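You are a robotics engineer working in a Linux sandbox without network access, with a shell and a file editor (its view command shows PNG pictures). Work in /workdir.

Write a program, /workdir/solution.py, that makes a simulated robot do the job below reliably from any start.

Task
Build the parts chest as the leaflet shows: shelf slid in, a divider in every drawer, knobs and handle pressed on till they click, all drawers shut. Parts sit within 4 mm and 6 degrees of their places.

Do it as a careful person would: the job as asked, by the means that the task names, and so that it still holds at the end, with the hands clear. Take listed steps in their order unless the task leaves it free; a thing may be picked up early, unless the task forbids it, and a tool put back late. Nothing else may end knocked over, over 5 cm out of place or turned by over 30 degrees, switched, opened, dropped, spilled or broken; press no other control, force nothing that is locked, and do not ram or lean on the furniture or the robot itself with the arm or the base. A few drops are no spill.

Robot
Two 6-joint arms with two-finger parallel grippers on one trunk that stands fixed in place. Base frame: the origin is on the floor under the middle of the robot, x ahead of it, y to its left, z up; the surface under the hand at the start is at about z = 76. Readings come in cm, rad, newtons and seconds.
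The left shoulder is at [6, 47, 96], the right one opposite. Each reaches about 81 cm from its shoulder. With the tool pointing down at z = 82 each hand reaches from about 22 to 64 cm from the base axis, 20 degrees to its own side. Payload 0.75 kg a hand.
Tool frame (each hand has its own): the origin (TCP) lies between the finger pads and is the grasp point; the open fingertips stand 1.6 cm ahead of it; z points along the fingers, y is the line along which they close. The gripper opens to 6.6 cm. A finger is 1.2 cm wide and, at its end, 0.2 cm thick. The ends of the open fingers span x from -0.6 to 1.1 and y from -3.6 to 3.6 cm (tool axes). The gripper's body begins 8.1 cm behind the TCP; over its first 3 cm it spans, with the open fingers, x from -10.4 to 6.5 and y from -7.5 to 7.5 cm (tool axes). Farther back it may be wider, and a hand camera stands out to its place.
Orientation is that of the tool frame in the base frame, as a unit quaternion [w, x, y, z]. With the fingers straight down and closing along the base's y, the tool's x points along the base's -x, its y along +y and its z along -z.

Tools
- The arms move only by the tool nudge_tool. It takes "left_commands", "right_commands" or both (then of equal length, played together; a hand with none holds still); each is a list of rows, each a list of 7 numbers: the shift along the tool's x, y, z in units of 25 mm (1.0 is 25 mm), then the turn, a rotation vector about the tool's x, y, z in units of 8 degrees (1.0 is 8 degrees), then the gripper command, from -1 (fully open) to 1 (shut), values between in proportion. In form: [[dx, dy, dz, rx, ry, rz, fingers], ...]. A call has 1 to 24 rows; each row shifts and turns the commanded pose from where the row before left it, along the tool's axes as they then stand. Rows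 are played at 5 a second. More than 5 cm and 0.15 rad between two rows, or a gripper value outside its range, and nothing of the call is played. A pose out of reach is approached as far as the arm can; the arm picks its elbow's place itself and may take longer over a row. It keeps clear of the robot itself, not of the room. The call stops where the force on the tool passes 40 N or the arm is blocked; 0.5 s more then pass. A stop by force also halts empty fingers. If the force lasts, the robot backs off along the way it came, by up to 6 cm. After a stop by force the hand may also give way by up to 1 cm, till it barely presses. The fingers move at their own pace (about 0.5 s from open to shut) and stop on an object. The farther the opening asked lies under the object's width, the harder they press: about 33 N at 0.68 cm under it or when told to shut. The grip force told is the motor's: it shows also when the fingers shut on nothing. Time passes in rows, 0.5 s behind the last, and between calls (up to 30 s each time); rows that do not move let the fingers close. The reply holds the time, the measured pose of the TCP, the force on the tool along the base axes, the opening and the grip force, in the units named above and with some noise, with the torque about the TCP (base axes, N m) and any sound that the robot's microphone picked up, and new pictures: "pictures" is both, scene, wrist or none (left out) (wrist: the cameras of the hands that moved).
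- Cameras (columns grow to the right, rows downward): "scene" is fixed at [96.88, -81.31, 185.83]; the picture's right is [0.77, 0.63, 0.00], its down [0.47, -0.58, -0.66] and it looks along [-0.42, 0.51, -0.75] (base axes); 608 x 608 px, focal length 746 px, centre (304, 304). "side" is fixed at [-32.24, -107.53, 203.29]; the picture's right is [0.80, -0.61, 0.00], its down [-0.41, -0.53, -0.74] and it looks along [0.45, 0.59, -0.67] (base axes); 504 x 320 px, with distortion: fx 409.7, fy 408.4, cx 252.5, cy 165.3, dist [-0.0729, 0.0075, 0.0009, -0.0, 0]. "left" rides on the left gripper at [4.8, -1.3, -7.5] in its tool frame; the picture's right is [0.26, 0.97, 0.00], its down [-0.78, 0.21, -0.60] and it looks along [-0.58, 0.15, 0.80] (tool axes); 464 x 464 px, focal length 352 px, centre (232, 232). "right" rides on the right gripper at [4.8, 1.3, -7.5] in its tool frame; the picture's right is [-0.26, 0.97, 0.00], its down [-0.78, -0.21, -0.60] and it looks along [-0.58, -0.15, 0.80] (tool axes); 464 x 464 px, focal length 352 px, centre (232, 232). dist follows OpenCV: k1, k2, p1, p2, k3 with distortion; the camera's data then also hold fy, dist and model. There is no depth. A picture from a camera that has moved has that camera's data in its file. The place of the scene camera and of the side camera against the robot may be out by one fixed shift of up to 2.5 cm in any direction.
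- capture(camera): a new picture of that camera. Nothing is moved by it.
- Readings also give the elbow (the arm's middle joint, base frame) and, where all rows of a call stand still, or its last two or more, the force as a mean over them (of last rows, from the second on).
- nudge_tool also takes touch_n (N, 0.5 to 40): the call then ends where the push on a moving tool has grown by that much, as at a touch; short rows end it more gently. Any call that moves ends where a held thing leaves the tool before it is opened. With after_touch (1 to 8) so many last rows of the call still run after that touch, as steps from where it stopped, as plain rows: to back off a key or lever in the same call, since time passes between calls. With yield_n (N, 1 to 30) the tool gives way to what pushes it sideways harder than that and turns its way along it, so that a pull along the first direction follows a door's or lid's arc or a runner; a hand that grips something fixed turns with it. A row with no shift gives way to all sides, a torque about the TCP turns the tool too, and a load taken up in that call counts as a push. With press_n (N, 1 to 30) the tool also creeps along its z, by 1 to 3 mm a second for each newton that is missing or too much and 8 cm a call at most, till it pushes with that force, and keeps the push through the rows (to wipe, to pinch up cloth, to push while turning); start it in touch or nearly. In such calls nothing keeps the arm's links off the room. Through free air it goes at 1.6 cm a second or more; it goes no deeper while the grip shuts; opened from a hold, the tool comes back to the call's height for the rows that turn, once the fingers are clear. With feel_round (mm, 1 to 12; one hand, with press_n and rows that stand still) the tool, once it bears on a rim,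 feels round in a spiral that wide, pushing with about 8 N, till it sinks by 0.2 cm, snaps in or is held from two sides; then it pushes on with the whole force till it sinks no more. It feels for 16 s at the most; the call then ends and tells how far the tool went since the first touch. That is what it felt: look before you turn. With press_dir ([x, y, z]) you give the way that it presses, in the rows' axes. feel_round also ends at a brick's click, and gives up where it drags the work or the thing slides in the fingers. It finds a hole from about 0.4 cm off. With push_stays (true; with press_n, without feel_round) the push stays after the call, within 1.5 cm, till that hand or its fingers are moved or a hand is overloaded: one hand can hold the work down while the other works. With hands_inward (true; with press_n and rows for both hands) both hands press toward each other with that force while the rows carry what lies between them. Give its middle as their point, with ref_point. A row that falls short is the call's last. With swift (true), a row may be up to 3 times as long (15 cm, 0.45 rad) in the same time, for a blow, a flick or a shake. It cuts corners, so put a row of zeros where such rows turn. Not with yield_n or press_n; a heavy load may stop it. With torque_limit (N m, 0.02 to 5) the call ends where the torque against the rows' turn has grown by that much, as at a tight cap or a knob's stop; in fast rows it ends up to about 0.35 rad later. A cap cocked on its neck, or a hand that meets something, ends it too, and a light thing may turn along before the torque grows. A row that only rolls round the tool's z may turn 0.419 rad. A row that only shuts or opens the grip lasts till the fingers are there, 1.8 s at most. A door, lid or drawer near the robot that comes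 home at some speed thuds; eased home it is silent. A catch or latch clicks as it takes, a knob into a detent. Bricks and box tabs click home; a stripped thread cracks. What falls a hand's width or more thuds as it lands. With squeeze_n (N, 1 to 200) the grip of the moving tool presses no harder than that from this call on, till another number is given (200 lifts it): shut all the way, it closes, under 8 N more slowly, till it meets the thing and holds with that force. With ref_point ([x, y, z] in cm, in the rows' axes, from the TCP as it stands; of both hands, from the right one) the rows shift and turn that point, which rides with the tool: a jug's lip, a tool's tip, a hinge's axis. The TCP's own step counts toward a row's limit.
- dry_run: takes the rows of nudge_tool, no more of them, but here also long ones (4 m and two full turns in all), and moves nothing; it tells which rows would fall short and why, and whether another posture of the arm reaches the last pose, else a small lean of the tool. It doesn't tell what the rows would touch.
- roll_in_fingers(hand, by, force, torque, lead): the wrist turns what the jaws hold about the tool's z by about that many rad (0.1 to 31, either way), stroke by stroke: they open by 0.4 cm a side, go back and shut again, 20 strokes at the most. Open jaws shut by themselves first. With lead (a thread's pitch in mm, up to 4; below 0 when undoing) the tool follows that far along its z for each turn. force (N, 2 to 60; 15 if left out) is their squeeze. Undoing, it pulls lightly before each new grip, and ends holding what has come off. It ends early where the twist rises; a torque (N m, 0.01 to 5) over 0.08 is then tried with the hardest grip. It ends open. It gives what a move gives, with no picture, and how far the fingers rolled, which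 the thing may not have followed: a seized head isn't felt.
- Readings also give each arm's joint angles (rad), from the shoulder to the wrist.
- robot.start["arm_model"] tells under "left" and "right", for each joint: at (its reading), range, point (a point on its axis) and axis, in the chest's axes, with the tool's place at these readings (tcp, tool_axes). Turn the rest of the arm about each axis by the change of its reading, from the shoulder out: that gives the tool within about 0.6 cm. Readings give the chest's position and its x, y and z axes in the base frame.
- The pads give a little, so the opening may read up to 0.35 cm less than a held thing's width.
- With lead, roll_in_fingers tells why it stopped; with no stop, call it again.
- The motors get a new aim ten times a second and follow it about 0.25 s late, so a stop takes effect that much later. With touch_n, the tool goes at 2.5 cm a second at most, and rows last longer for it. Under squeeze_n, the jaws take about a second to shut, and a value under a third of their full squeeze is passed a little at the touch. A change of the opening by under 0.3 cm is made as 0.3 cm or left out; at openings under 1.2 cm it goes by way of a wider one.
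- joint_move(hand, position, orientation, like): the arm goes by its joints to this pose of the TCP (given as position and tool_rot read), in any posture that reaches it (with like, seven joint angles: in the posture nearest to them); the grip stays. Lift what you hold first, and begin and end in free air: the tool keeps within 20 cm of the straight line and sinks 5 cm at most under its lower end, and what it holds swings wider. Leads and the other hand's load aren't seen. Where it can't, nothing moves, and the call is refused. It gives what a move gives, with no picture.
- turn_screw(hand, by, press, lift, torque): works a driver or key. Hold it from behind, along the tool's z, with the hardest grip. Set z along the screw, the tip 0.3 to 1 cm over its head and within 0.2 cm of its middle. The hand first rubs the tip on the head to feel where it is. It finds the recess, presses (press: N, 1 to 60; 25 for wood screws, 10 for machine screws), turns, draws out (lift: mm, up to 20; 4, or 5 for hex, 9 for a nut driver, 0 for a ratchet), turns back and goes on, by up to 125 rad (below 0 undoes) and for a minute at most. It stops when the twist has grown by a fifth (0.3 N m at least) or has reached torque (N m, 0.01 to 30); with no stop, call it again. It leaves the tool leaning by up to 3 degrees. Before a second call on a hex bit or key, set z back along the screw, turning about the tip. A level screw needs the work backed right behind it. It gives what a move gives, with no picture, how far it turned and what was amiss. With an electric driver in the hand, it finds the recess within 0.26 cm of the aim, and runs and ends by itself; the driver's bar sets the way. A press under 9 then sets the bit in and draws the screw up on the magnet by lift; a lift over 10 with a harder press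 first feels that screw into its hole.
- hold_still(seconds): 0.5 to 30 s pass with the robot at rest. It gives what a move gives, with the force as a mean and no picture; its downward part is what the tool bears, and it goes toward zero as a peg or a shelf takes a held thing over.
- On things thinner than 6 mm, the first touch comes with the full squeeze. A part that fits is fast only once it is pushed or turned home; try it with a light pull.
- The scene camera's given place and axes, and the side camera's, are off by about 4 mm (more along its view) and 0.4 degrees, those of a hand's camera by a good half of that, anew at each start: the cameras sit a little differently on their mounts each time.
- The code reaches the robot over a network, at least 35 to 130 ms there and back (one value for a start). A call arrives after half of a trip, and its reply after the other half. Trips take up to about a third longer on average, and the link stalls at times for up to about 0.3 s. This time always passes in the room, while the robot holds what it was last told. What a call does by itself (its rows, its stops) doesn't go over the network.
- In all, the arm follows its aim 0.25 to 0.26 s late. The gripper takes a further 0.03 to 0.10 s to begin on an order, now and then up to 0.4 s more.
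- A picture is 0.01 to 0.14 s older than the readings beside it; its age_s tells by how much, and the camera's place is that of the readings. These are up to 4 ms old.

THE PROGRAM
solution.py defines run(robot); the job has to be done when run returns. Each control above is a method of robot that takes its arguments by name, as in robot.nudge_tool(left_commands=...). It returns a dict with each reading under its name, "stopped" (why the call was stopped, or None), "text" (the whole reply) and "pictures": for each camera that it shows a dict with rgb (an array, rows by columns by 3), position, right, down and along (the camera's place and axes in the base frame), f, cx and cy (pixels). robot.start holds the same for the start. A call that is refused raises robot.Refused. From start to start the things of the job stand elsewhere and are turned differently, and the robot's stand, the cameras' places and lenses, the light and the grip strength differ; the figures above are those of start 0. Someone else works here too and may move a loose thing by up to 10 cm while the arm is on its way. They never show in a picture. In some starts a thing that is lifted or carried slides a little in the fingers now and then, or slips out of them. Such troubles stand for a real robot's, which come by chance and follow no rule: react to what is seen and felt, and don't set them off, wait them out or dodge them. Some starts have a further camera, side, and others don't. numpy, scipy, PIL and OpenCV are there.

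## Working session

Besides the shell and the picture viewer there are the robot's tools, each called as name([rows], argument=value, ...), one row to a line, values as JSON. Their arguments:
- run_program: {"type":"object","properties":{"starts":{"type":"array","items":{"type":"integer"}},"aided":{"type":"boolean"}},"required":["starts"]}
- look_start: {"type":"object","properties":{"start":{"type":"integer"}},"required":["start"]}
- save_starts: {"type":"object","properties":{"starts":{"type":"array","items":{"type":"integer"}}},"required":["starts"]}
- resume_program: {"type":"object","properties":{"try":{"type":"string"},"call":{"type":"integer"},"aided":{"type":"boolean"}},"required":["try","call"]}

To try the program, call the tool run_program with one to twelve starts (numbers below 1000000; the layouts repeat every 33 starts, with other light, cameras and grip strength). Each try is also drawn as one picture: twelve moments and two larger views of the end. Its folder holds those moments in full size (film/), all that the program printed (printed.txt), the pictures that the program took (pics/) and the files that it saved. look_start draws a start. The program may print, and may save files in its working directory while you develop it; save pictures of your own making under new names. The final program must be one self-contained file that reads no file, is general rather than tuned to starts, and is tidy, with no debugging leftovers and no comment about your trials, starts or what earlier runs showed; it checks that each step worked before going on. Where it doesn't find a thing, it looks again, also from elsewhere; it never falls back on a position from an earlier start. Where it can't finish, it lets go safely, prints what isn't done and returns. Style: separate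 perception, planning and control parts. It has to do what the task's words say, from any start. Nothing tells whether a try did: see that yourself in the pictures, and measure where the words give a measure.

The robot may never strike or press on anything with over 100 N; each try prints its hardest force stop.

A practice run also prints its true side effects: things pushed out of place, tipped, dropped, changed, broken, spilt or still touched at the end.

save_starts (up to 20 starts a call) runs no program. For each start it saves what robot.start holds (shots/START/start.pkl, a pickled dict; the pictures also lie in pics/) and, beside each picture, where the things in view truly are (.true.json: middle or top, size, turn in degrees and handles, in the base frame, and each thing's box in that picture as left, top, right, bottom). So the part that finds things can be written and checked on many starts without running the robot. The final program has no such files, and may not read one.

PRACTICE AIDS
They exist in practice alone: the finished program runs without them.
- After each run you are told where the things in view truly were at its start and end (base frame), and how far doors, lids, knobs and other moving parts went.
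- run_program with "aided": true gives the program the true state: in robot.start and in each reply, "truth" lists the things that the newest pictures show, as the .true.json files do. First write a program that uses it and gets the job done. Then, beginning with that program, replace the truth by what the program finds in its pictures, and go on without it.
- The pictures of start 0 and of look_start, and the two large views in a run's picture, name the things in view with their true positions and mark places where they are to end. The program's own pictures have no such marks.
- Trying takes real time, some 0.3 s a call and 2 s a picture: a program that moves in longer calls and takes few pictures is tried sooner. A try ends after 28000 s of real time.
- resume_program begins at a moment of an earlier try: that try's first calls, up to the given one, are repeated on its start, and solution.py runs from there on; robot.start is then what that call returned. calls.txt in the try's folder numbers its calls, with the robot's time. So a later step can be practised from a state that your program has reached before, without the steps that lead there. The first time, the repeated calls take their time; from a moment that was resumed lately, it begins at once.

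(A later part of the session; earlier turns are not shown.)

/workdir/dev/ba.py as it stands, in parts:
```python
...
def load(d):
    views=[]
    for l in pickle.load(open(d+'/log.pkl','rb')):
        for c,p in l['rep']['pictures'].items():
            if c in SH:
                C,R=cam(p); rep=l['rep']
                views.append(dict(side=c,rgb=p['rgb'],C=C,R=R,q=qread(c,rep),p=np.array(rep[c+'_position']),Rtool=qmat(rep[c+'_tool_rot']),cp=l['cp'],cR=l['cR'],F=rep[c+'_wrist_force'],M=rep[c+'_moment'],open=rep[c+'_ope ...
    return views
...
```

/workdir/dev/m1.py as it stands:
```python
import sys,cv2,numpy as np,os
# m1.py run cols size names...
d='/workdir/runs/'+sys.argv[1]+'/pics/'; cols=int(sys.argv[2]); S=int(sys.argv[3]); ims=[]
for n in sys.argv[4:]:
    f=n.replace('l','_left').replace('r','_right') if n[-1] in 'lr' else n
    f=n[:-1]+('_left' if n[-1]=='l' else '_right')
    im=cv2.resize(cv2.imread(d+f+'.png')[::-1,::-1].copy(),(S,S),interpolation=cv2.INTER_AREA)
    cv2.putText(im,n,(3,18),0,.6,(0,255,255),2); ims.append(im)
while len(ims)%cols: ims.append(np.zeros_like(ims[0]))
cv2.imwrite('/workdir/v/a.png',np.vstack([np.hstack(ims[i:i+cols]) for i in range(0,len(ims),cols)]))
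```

View /workdir/v/a.png

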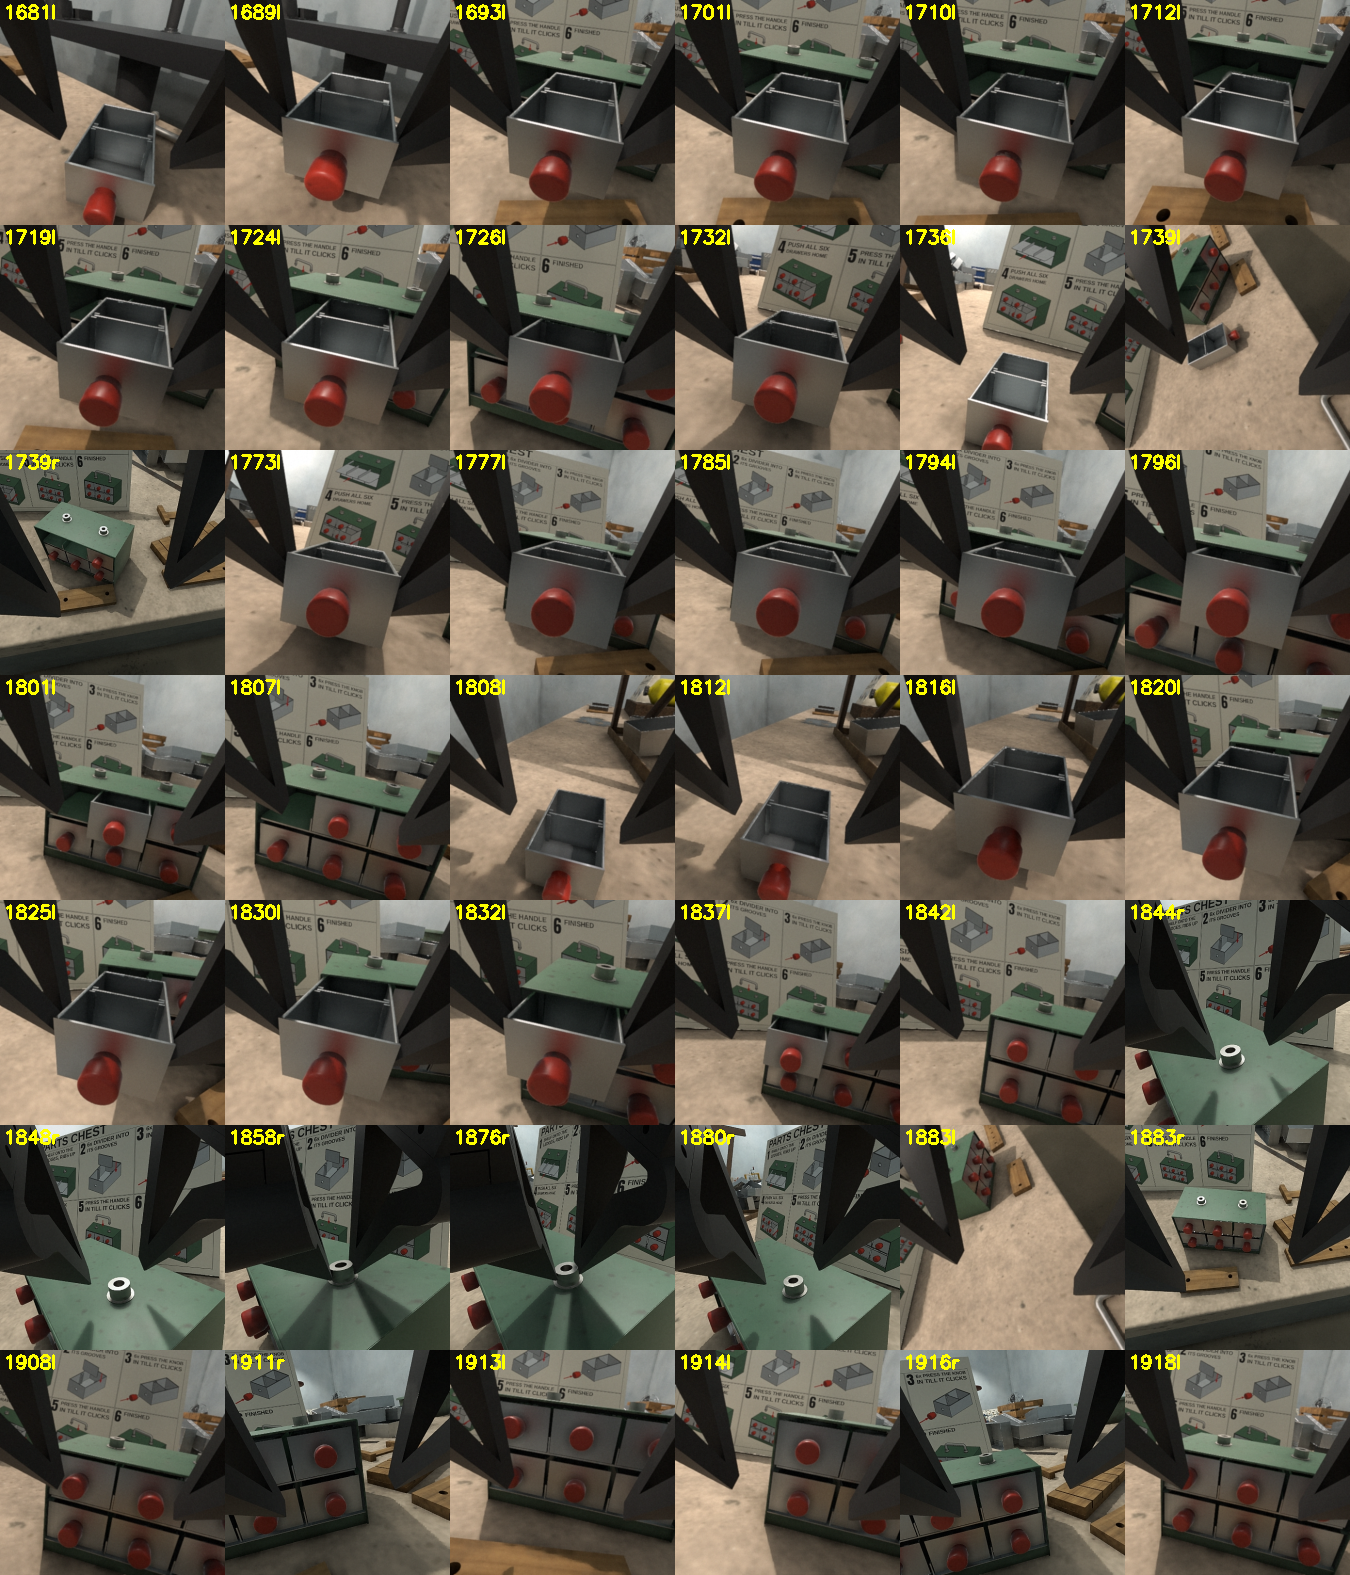

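```bash
cd /workdir/dev; python3 - <<'EOF'
L=[l.split() for l in open('/workdir/runs/040_start450/calls.txt') if l[0].isdigit()]
t=[float(l[1]) for l in L]
print(len(L)); print(' '.join(f'{L[i][0]}:{t[i]-t[i-1]:.1f}' for i in range(1770,1835)))
EOF
head -3 /workdir/runs/040_start450/calls.txt; sed -n 1,175p src/60_control.py
```

```text
1911
1771:5.2 1772:3.6 1773:1.3 1774:0.7 1775:0.8 1776:0.8 1777:1.1 1778:0.7 1779:0.8 1780:1.2 1781:1.0 1782:1.1 1783:0.8 1784:0.8 1785:0.8 1786:0.7 1787:1.3 1788:0.9 1789:1.3 1790:1.0 1791:1.8 1792:1.6 1793:1.0 1794:1.6 1795:1.9 1796:1.0 1797:2.1 1798:1.5 1799:1.0 1800:1.3 1801:2.0 1802:1.2 1803:0.7 1804:1.2 1805:1.0 1806:1.2 1807:1.0 1808:1.3 1809:3.6 1810:5.4 1811:5.0 1812:5.4 1813:0.7 1814:5.4 1815:1.6 1816:5.0 1817:4.4 1818:5.4 1819:0.8 1820:5.4 1821:5.2 1822:5.4 1823:0.8 1824:5.4 1825:1.3 1826:5.0 1827:4.4 1828:5.4 1829:1.0 1830:4.5 1831:2.4 1832:3.5 1833:1.0 1834:0.8 1835:1.2
1 5.4 s nudge_tool
2 10.8 s nudge_tool
3 11.8 s nudge_tool
# ---------------------------------------------------------------------------
# Control: one hand, steered in its true pose against friction and sag
# ---------------------------------------------------------------------------

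FRICTION_LAG = np.array([0.0045, 0.011, 0.0035, 0.004, 0.002, 0.004])
MOVE_COST = np.array([4.0, 10.0, 4.0, 4.0, 3.0, 2.0])
STIFFNESS = np.array([85.0, 180.0, 250.0, 45.0, 90.0, 20.0]) * 100
MAX_ROWS = 24


class Hand:
    """Keeps track of where a hand is and where its motors aim, and moves it.

    held is the thing in it, hold that thing's frame in the tool's and origin the pose at which it was lifted.
    refuge is a pose in free air to which the hand can go straight back.
    """

    def __init__(self, rig, side, start):
        self.rig, self.side = rig, side
        self.arm = Arm(side, start)
        self.read(start)
        self.aim = self.motors.copy()
        self.sag, self.push, self.lead = np.zeros((3, 6))
        self.set_opening(self.opening)
        self.held = self.hold = self.grip = self.origin = self.refuge = None

    def read(self, reply):
        self.motors = self.arm.motor_angles(reply)
        self.opening = reply[self.side + "_opening"]

    @property
    def q(self):
        return self.motors + self.arm.offsets

    @property
    def tool(self):
        return self.arm.forward(self.q)

    @property
    def body(self):
        return body_balls(self.arm, self.tool, self.opening)

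    def feels_thing(self):
        return max(0.03, self.grip.width - 0.45) < self.opening < self.grip.width + self.grip.slack + 0.25

    def joints_for(self, tools):
        q = self.arm.solve(np.array(tools))
        if np.any(self.arm.room(q) < -0.03):
            raise Failure(f"the {self.side} hand cannot reach {np.round(tools[-1][:3, 3], 1)}")
        return q

    def rows_through(self, aims):
        """Rows that take the motors' aim through these joint angles."""
        rows, last = [], self.arm.forward(self.aim)
        for aim in aims:
            goal = self.arm.forward(aim)
            whole = difference(last, goal)
            parts = int(max(np.linalg.norm(whole[:3]) / 4.9, np.linalg.norm(whole[3:]) / 0.147)) + 1
            for _ in range(parts):
                step = np.r_[last[:3, :3].T @ whole[:3] / 2.5, last[:3, :3].T @ whole[3:] / (8 * DEG)]
                rows.append([*map(float, step / parts), self.fingers])
                last = nudged(last, whole / parts)
            self.aim = aim
        return rows

    def aims_along(self, path):
        """Motor aims for a path of true joint angles: each leads its joint by what friction holds back."""
        aims, last = [], self.q
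        lead = np.clip(self.aim + self.sag - self.push - self.motors, -FRICTION_LAG, FRICTION_LAG)
        for q in path:
            moving = np.abs(q - last) > 0.0007
            lead = np.where(moving, FRICTION_LAG * np.sign(q - last), 0.6 * lead)
            aims.append(q - self.arm.offsets - self.sag + self.push + lead)
            last = np.where(moving, q, last)
        self.lead = lead
        return aims

    def learn_sag(self, share):
        """Joints that were led to their place show by their miss how far they hang."""
        led = np.abs(self.lead) >= FRICTION_LAG
        self.sag += np.where(led, share, 0.0) * (self.motors - self.aim + self.lead - self.sag)

    def rows_along(self, legs):
        """Rows along legs of true tool poses, with a pause after each."""
        aims = iter(self.aims_along(self.joints_for(np.vstack(legs))))
        return [row for leg in legs for row in self.rows_through([next(aims) for _ in leg]) + self.still(1)]

    def follow(self, legs, **options):
        return self.rig.follow({self: legs}, **options)

    def move(self, goal, step=2.0, **options):
        return self.follow([straight(self.tool, goal, step)], **options)

    def bear(self, goals, step):
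        """Moves through poses at which the hand may be held up, so that its misses tell nothing of its sag."""
        legs = [straight(start, end, step) for start, end in zip([self.tool, *goals], goals)]
        self.rig.run({self: self.rows_along(legs)})

    def still(self, count):
        return [[0.0] * 6 + [self.fingers]] * count

    def correction(self, goal, within, point, loose, turn):
        """The cheapest change of the joints that takes a point of the tool to its place; None if it is there.

        Along the direction loose the point may be farther off.
        """
        scale = np.diag([0, 0, 0, 1 / turn, 1 / turn, 1 / turn])
        scale[:3, :3] = (np.eye(3) - 0.7 * np.outer(loose, loose)) / within
        here = self.tool @ pose(point)
        miss = scale @ difference(here, goal @ pose(point))
        if np.linalg.norm(miss[:3]) < 1 and np.linalg.norm(miss[3:]) < 1:
            return None
        slopes = scale @ self.arm.jacobian(self.q, here[:3, 3])
        return np.linalg.solve(slopes.T @ slopes + np.diag((6 * MOVE_COST) ** 2), slopes.T @ miss)

    def steer(self, goal, within, tries, step=2.0, point=FINGERTIP, loose=0 * Z, turn=1.0 * DEG):
        """Moves to a pose and corrects until a point of the tool is that near its place."""
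        if distance(self.tool, goal) > 0.5:
            self.move(goal, step)
        for _ in range(tries):
            change = self.correction(goal, within, point, loose, turn)
            if change is None:
                return
            self.rig.run({self: self.rows_through(self.aims_along([self.q + change]))})
            self.learn_sag(0.5)

    def rows_to_push(self, force, point):
        """Rows that offset the motors' aim so that the tool exerts a force at a point."""
        push = self.arm.jacobian(self.q, point)[:3].T @ force / STIFFNESS
        aims = [self.aim + (push - self.push) * share for share in (1 / 3, 2 / 3, 1)]
        self.push = push
        return self.rows_through(aims)

    def rows_to_twist(self, turn, point):
        """Rows that turn the tool to and fro about a point."""
        change = np.linalg.solve(self.arm.jacobian(self.q, point), np.r_[0, 0, 0, turn])
        return self.rows_through([self.aim + change * share for share in (0.5, 1, 0, -1, 0, 1, 0, -1, -0.5, 0)])

    def feel_round(self, way):
        """Presses lightly one way and circles until what the hand holds sinks in."""
        direction = [*map(float, way @ self.tool[:3, :3])]
        self.rig.play({self: self.still(2)}, press_n=9, feel_round=4, press_dir=direction)
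        log("FEEL", extras(self.rig.robot.last))
        self.aim = self.motors.copy()

    def set_opening(self, width):
        self.fingers = float(np.clip(1 - 2 * width / FULL_OPENING, -1, 1))

    def open_to(self, width, **options):
        self.set_opening(width)
        return self.rig.play({self: self.still(1)}, **options)

    def release(self):
        opening = max(self.grip.opening, self.opening + 0.7)
        self.held = self.hold = self.grip = None
        self.open_to(opening)

    def look(self):
        return self.rig.look(self)[0]

    def move_and_look(self, goal, step=2.0):
        return self.rig.views(self.move(goal, step, rest=1, pictures="wrist"))[0]


class Rig:
    """The robot with both its hands, and the count of the clicks that it has heard."""

    def __init__(self, robot):
        self.robot, self.clicks = robot, 0
        self.hands = {side: Hand(self, side, robot.start) for side in SIDES}

    def play(self, rows, pictures="none", **options):
        """Plays rows of one or both hands, in as many calls as that takes, until one is stopped."""
        count = max(map(len, rows.values()))
        rows = {hand: own + hand.still(count - len(own)) for hand, own in rows.items()}
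```

```bash
cd /workdir/dev; sed -n 175,260p src/60_control.py; python3 m1.py 040_start450 3 440 1848r 1858r 1876r 1880r 1883r 1739r; python3 - <<'EOF'
import json
for n in ('1844_right','1848_right','1858_right','1876_right','1880_right'):
    j=json.load(open(f'/workdir/runs/040_start450/pics/{n}.json')); print(n,j['position'],j['along'])
EOF
```

```text
        rows = {hand: own + hand.still(count - len(own)) for hand, own in rows.items()}
        for first in range(0, count, MAX_ROWS):
            commands = {hand.side + "_commands": own[first:first + MAX_ROWS] for hand, own in rows.items()}
            last = first + MAX_ROWS >= count
            try:
                reply = self.robot.nudge_tool(**commands, pictures=pictures if last else "none", **options)
            except self.robot.Refused as refusal:
                reply = dict(self.robot.hold_still(seconds=0.5), stopped=f"refused: {refusal}")
            self.clicks += "snap" in reply["text"]
            for hand in self.hands.values():
                hand.read(reply)
            if reply["stopped"] or "out of reach" in reply["text"]:
                for hand in rows:
                    hand.aim, hand.push = hand.motors.copy(), np.zeros(6)
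                reply["stopped"] = reply["stopped"] or "out of reach"
                break
        return reply

    def run(self, rows, **options):
        """Plays rows that nothing should stop."""
        reply = self.play(rows, **options)
        if reply["stopped"]:
            raise Failure(reply["stopped"])
        return reply

    def follow(self, paths, rest=0, **options):
        """Moves one or both hands along legs of tool poses."""
        reply = self.run({hand: hand.rows_along(legs) + hand.still(rest) for hand, legs in paths.items()}, **options)
        for hand in paths:
            hand.learn_sag(0.7)
        return reply

    def views(self, reply):
        return [View(reply["pictures"][side], hand.arm, hand.motors, hand.opening)
                for side, hand in self.hands.items() if side in reply["pictures"]]

    def look(self, *hands):
        return self.views(self.run({hand: hand.still(1) for hand in hands}, pictures="wrist"))
1844_right [45.85, -8.85, 92.99] [0.8918, 0.2878, -0.3491]
1848_right [46.26, -7.97, 92.92] [0.8989, 0.2957, -0.3234]
1858_right [46.78, -7.81, 92.87] [0.8912, 0.3021, -0.3386]
1876_right [48.9, -14.23, 91.79] [0.7301, 0.598, -0.3305]
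1880_right [48.32, -14.86, 93.43] [0.7347, 0.6041, -0.3087]
```

View /workdir/v/a.png

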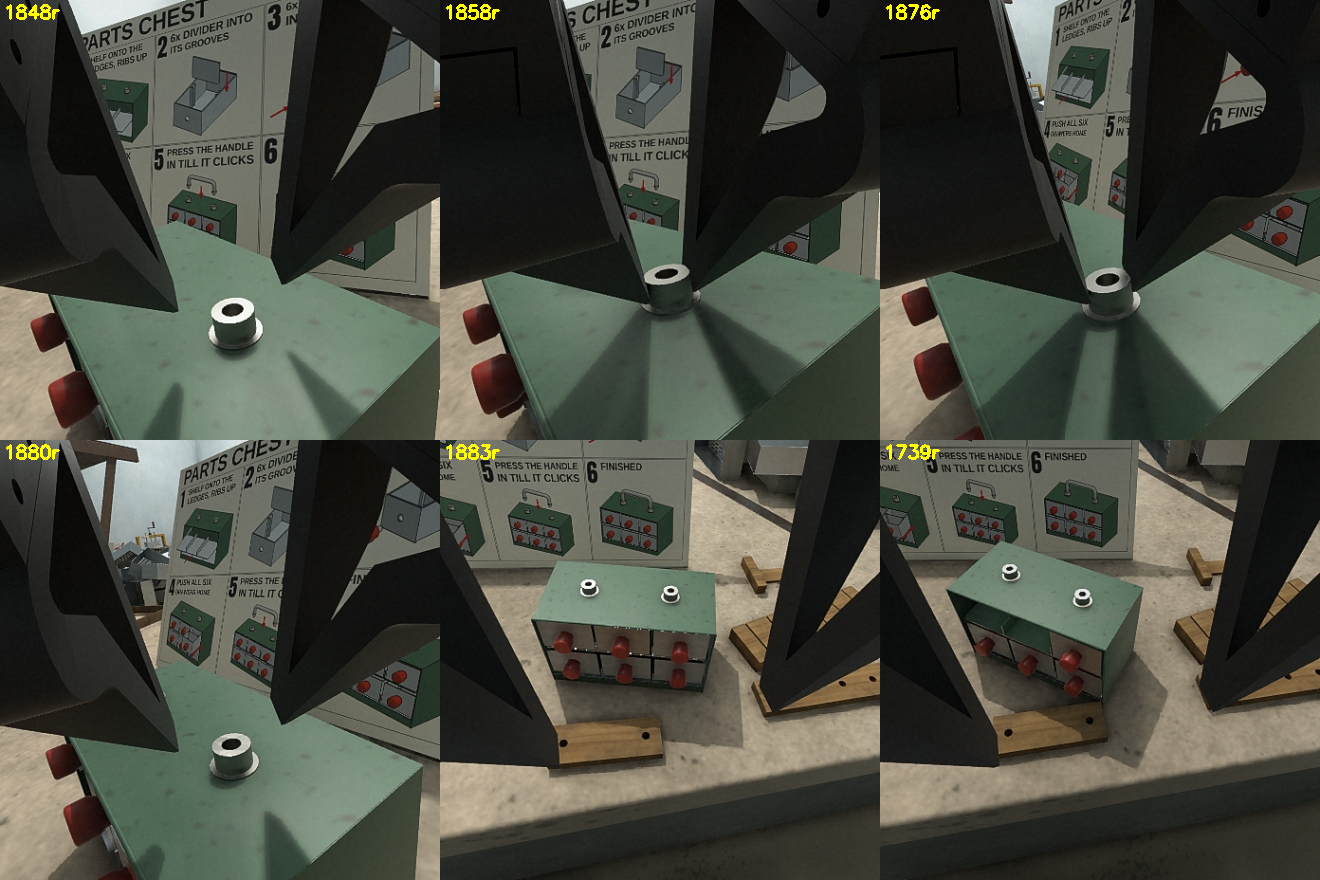

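```bash
cd /workdir/dev; cp -r src src_043; python3 final.py /workdir/solution.py; diff solution_040.py /workdir/solution.py; cp /workdir/solution.py solution_043.py
```

```text
unused local worth {'relief'}
unused []
undefined set()
lines 3498 over 120: 0 max 120
462a463,464
> HANDLE_PROPS = [pose((0.8, 0, 0.9), rot_x(roll * DEG) @ rot_y(pitch * DEG)) @ pose(-0.8 * X)
>                 for roll in (-11, 0, 11) for pitch in (-20, 0, 20)]
1127,1135c1129,1133
<         """The handle lies on its side or stands on its pins."""
<         fits, bar, legs = [], [(-0.2, 0.2, -3.2, 3.2)], [(0.5, 2.6, 3.8, 4.2), (0.5, 2.6, -4.2, -3.8)]
<         for stance, bars in ((HANDLE_LYING, bar + legs), (HANDLE_STANDING, bar)):
<             share = np.sqrt(self.share("steel", apply(stance, Z * BAR_Z)[2], (CASE, DRAWER, SHELF, RACK), 0.5))
<             wide = cv2.morphologyEx(share, cv2.MORPH_OPEN, np.ones((int(2.2 / self.chart.cell),) * 2))
<             share[self.chart.places[..., 0] < self.world.edge] = 0
<             found = self.chart.matches(np.maximum(share - wide, 0), bars, [(-1.5, bars[-1][1] + 1.5, -5.4, 5.4)],
<                                        np.arange(0, 360, 7.5) * DEG, 3, 3, 0.3)
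<             fits += [self.fit(HANDLE, flat @ stance, level_ways(0.25, 4 * DEG), 6) for flat, _ in found]
---
>         """The handle lies on its side or stands on its pins. One that has been lost may be on top of something."""
>         bar, legs = [(-0.2, 0.2, -3.2, 3.2)], [(0.5, 2.6, 3.8, 4.2), (0.5, 2.6, -4.2, -3.8)]
>         fits = [self.fit(HANDLE, flat @ stance, level_ways(0.25, 4 * DEG), 6)
>                 for stance, bars in ((HANDLE_LYING, bar + legs), (HANDLE_STANDING, bar))
>                 for flat in self.wires(bars, apply(stance, Z * BAR_Z)[2], (CASE, DRAWER, SHELF, RACK))]
1137a1136
>             fits += self.propped_handles(bar + legs)
1139a1139,1154
>     def wires(self, bars, height, without):
>         """The poses at which thin steel shows in a pattern of bars at some height."""
>         share = np.sqrt(self.share("steel", height, without, 0.5))
>         wide = cv2.morphologyEx(share, cv2.MORPH_OPEN, np.ones((int(2.2 / self.chart.cell),) * 2))
>         share[self.chart.places[..., 0] < self.world.edge] = 0
>         found = self.chart.matches(np.maximum(share - wide, 0), bars, [(-1.5, bars[-1][1] + 1.5, -5.4, 5.4)],
>                                    np.arange(0, 360, 7.5) * DEG, 3, 3, 0.3)
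>         return [flat for flat, _ in found]
> 
>     def propped_handles(self, bars):
>         """Fits of a handle that lies on the woodwork or leans on it. Being freer, they count a little less."""
>         ways = level_ways(0.25, 4 * DEG) + tilting_ways(0.2, 5 * DEG)
>         fits = [self.fit(HANDLE, flat @ prop @ HANDLE_LYING, ways, 6, (1.0, 0.5, 0.2))
>                 for flat in self.wires(bars, 1.6, (CASE, DRAWER, SHELF)) for prop in HANDLE_PROPS]
>         return [(frame, support - 0.06, count) for frame, support, count in fits]
> 
1477c1492
<             elif shape is HANDLE and frame[2, 2] > 0.5:
---
>             elif shape is HANDLE and frame[2, 2] > 0.8:
1629a1645,1647
> # For a handle that leans on something
> PROPPED_GRIPS = [Grip(grip.tips + 0.25 * Z, grip.yaw, grip.pitch, grip.width, grip.opening, grip.cost + 4,
>                       slack=grip.slack, resting=HANDLE_LYING) for grip in LYING_GRIPS]
1649a1668,1669
>     if thing.shape is HANDLE and apply(thing.frame, thing.shape.middle)[2] > TABLE_Z + 0.8:
>         return GRIPS[HANDLE] + PROPPED_GRIPS
2370c2390
<         return BAR_GRIPS if any(handle.frame[2, 2] > 0.5 for handle in self.world.all(HANDLE)) else LEG_GRIPS
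---
>         return BAR_GRIPS if any(handle.frame[2, 2] > 0.8 for handle in self.world.all(HANDLE)) else LEG_GRIPS
```

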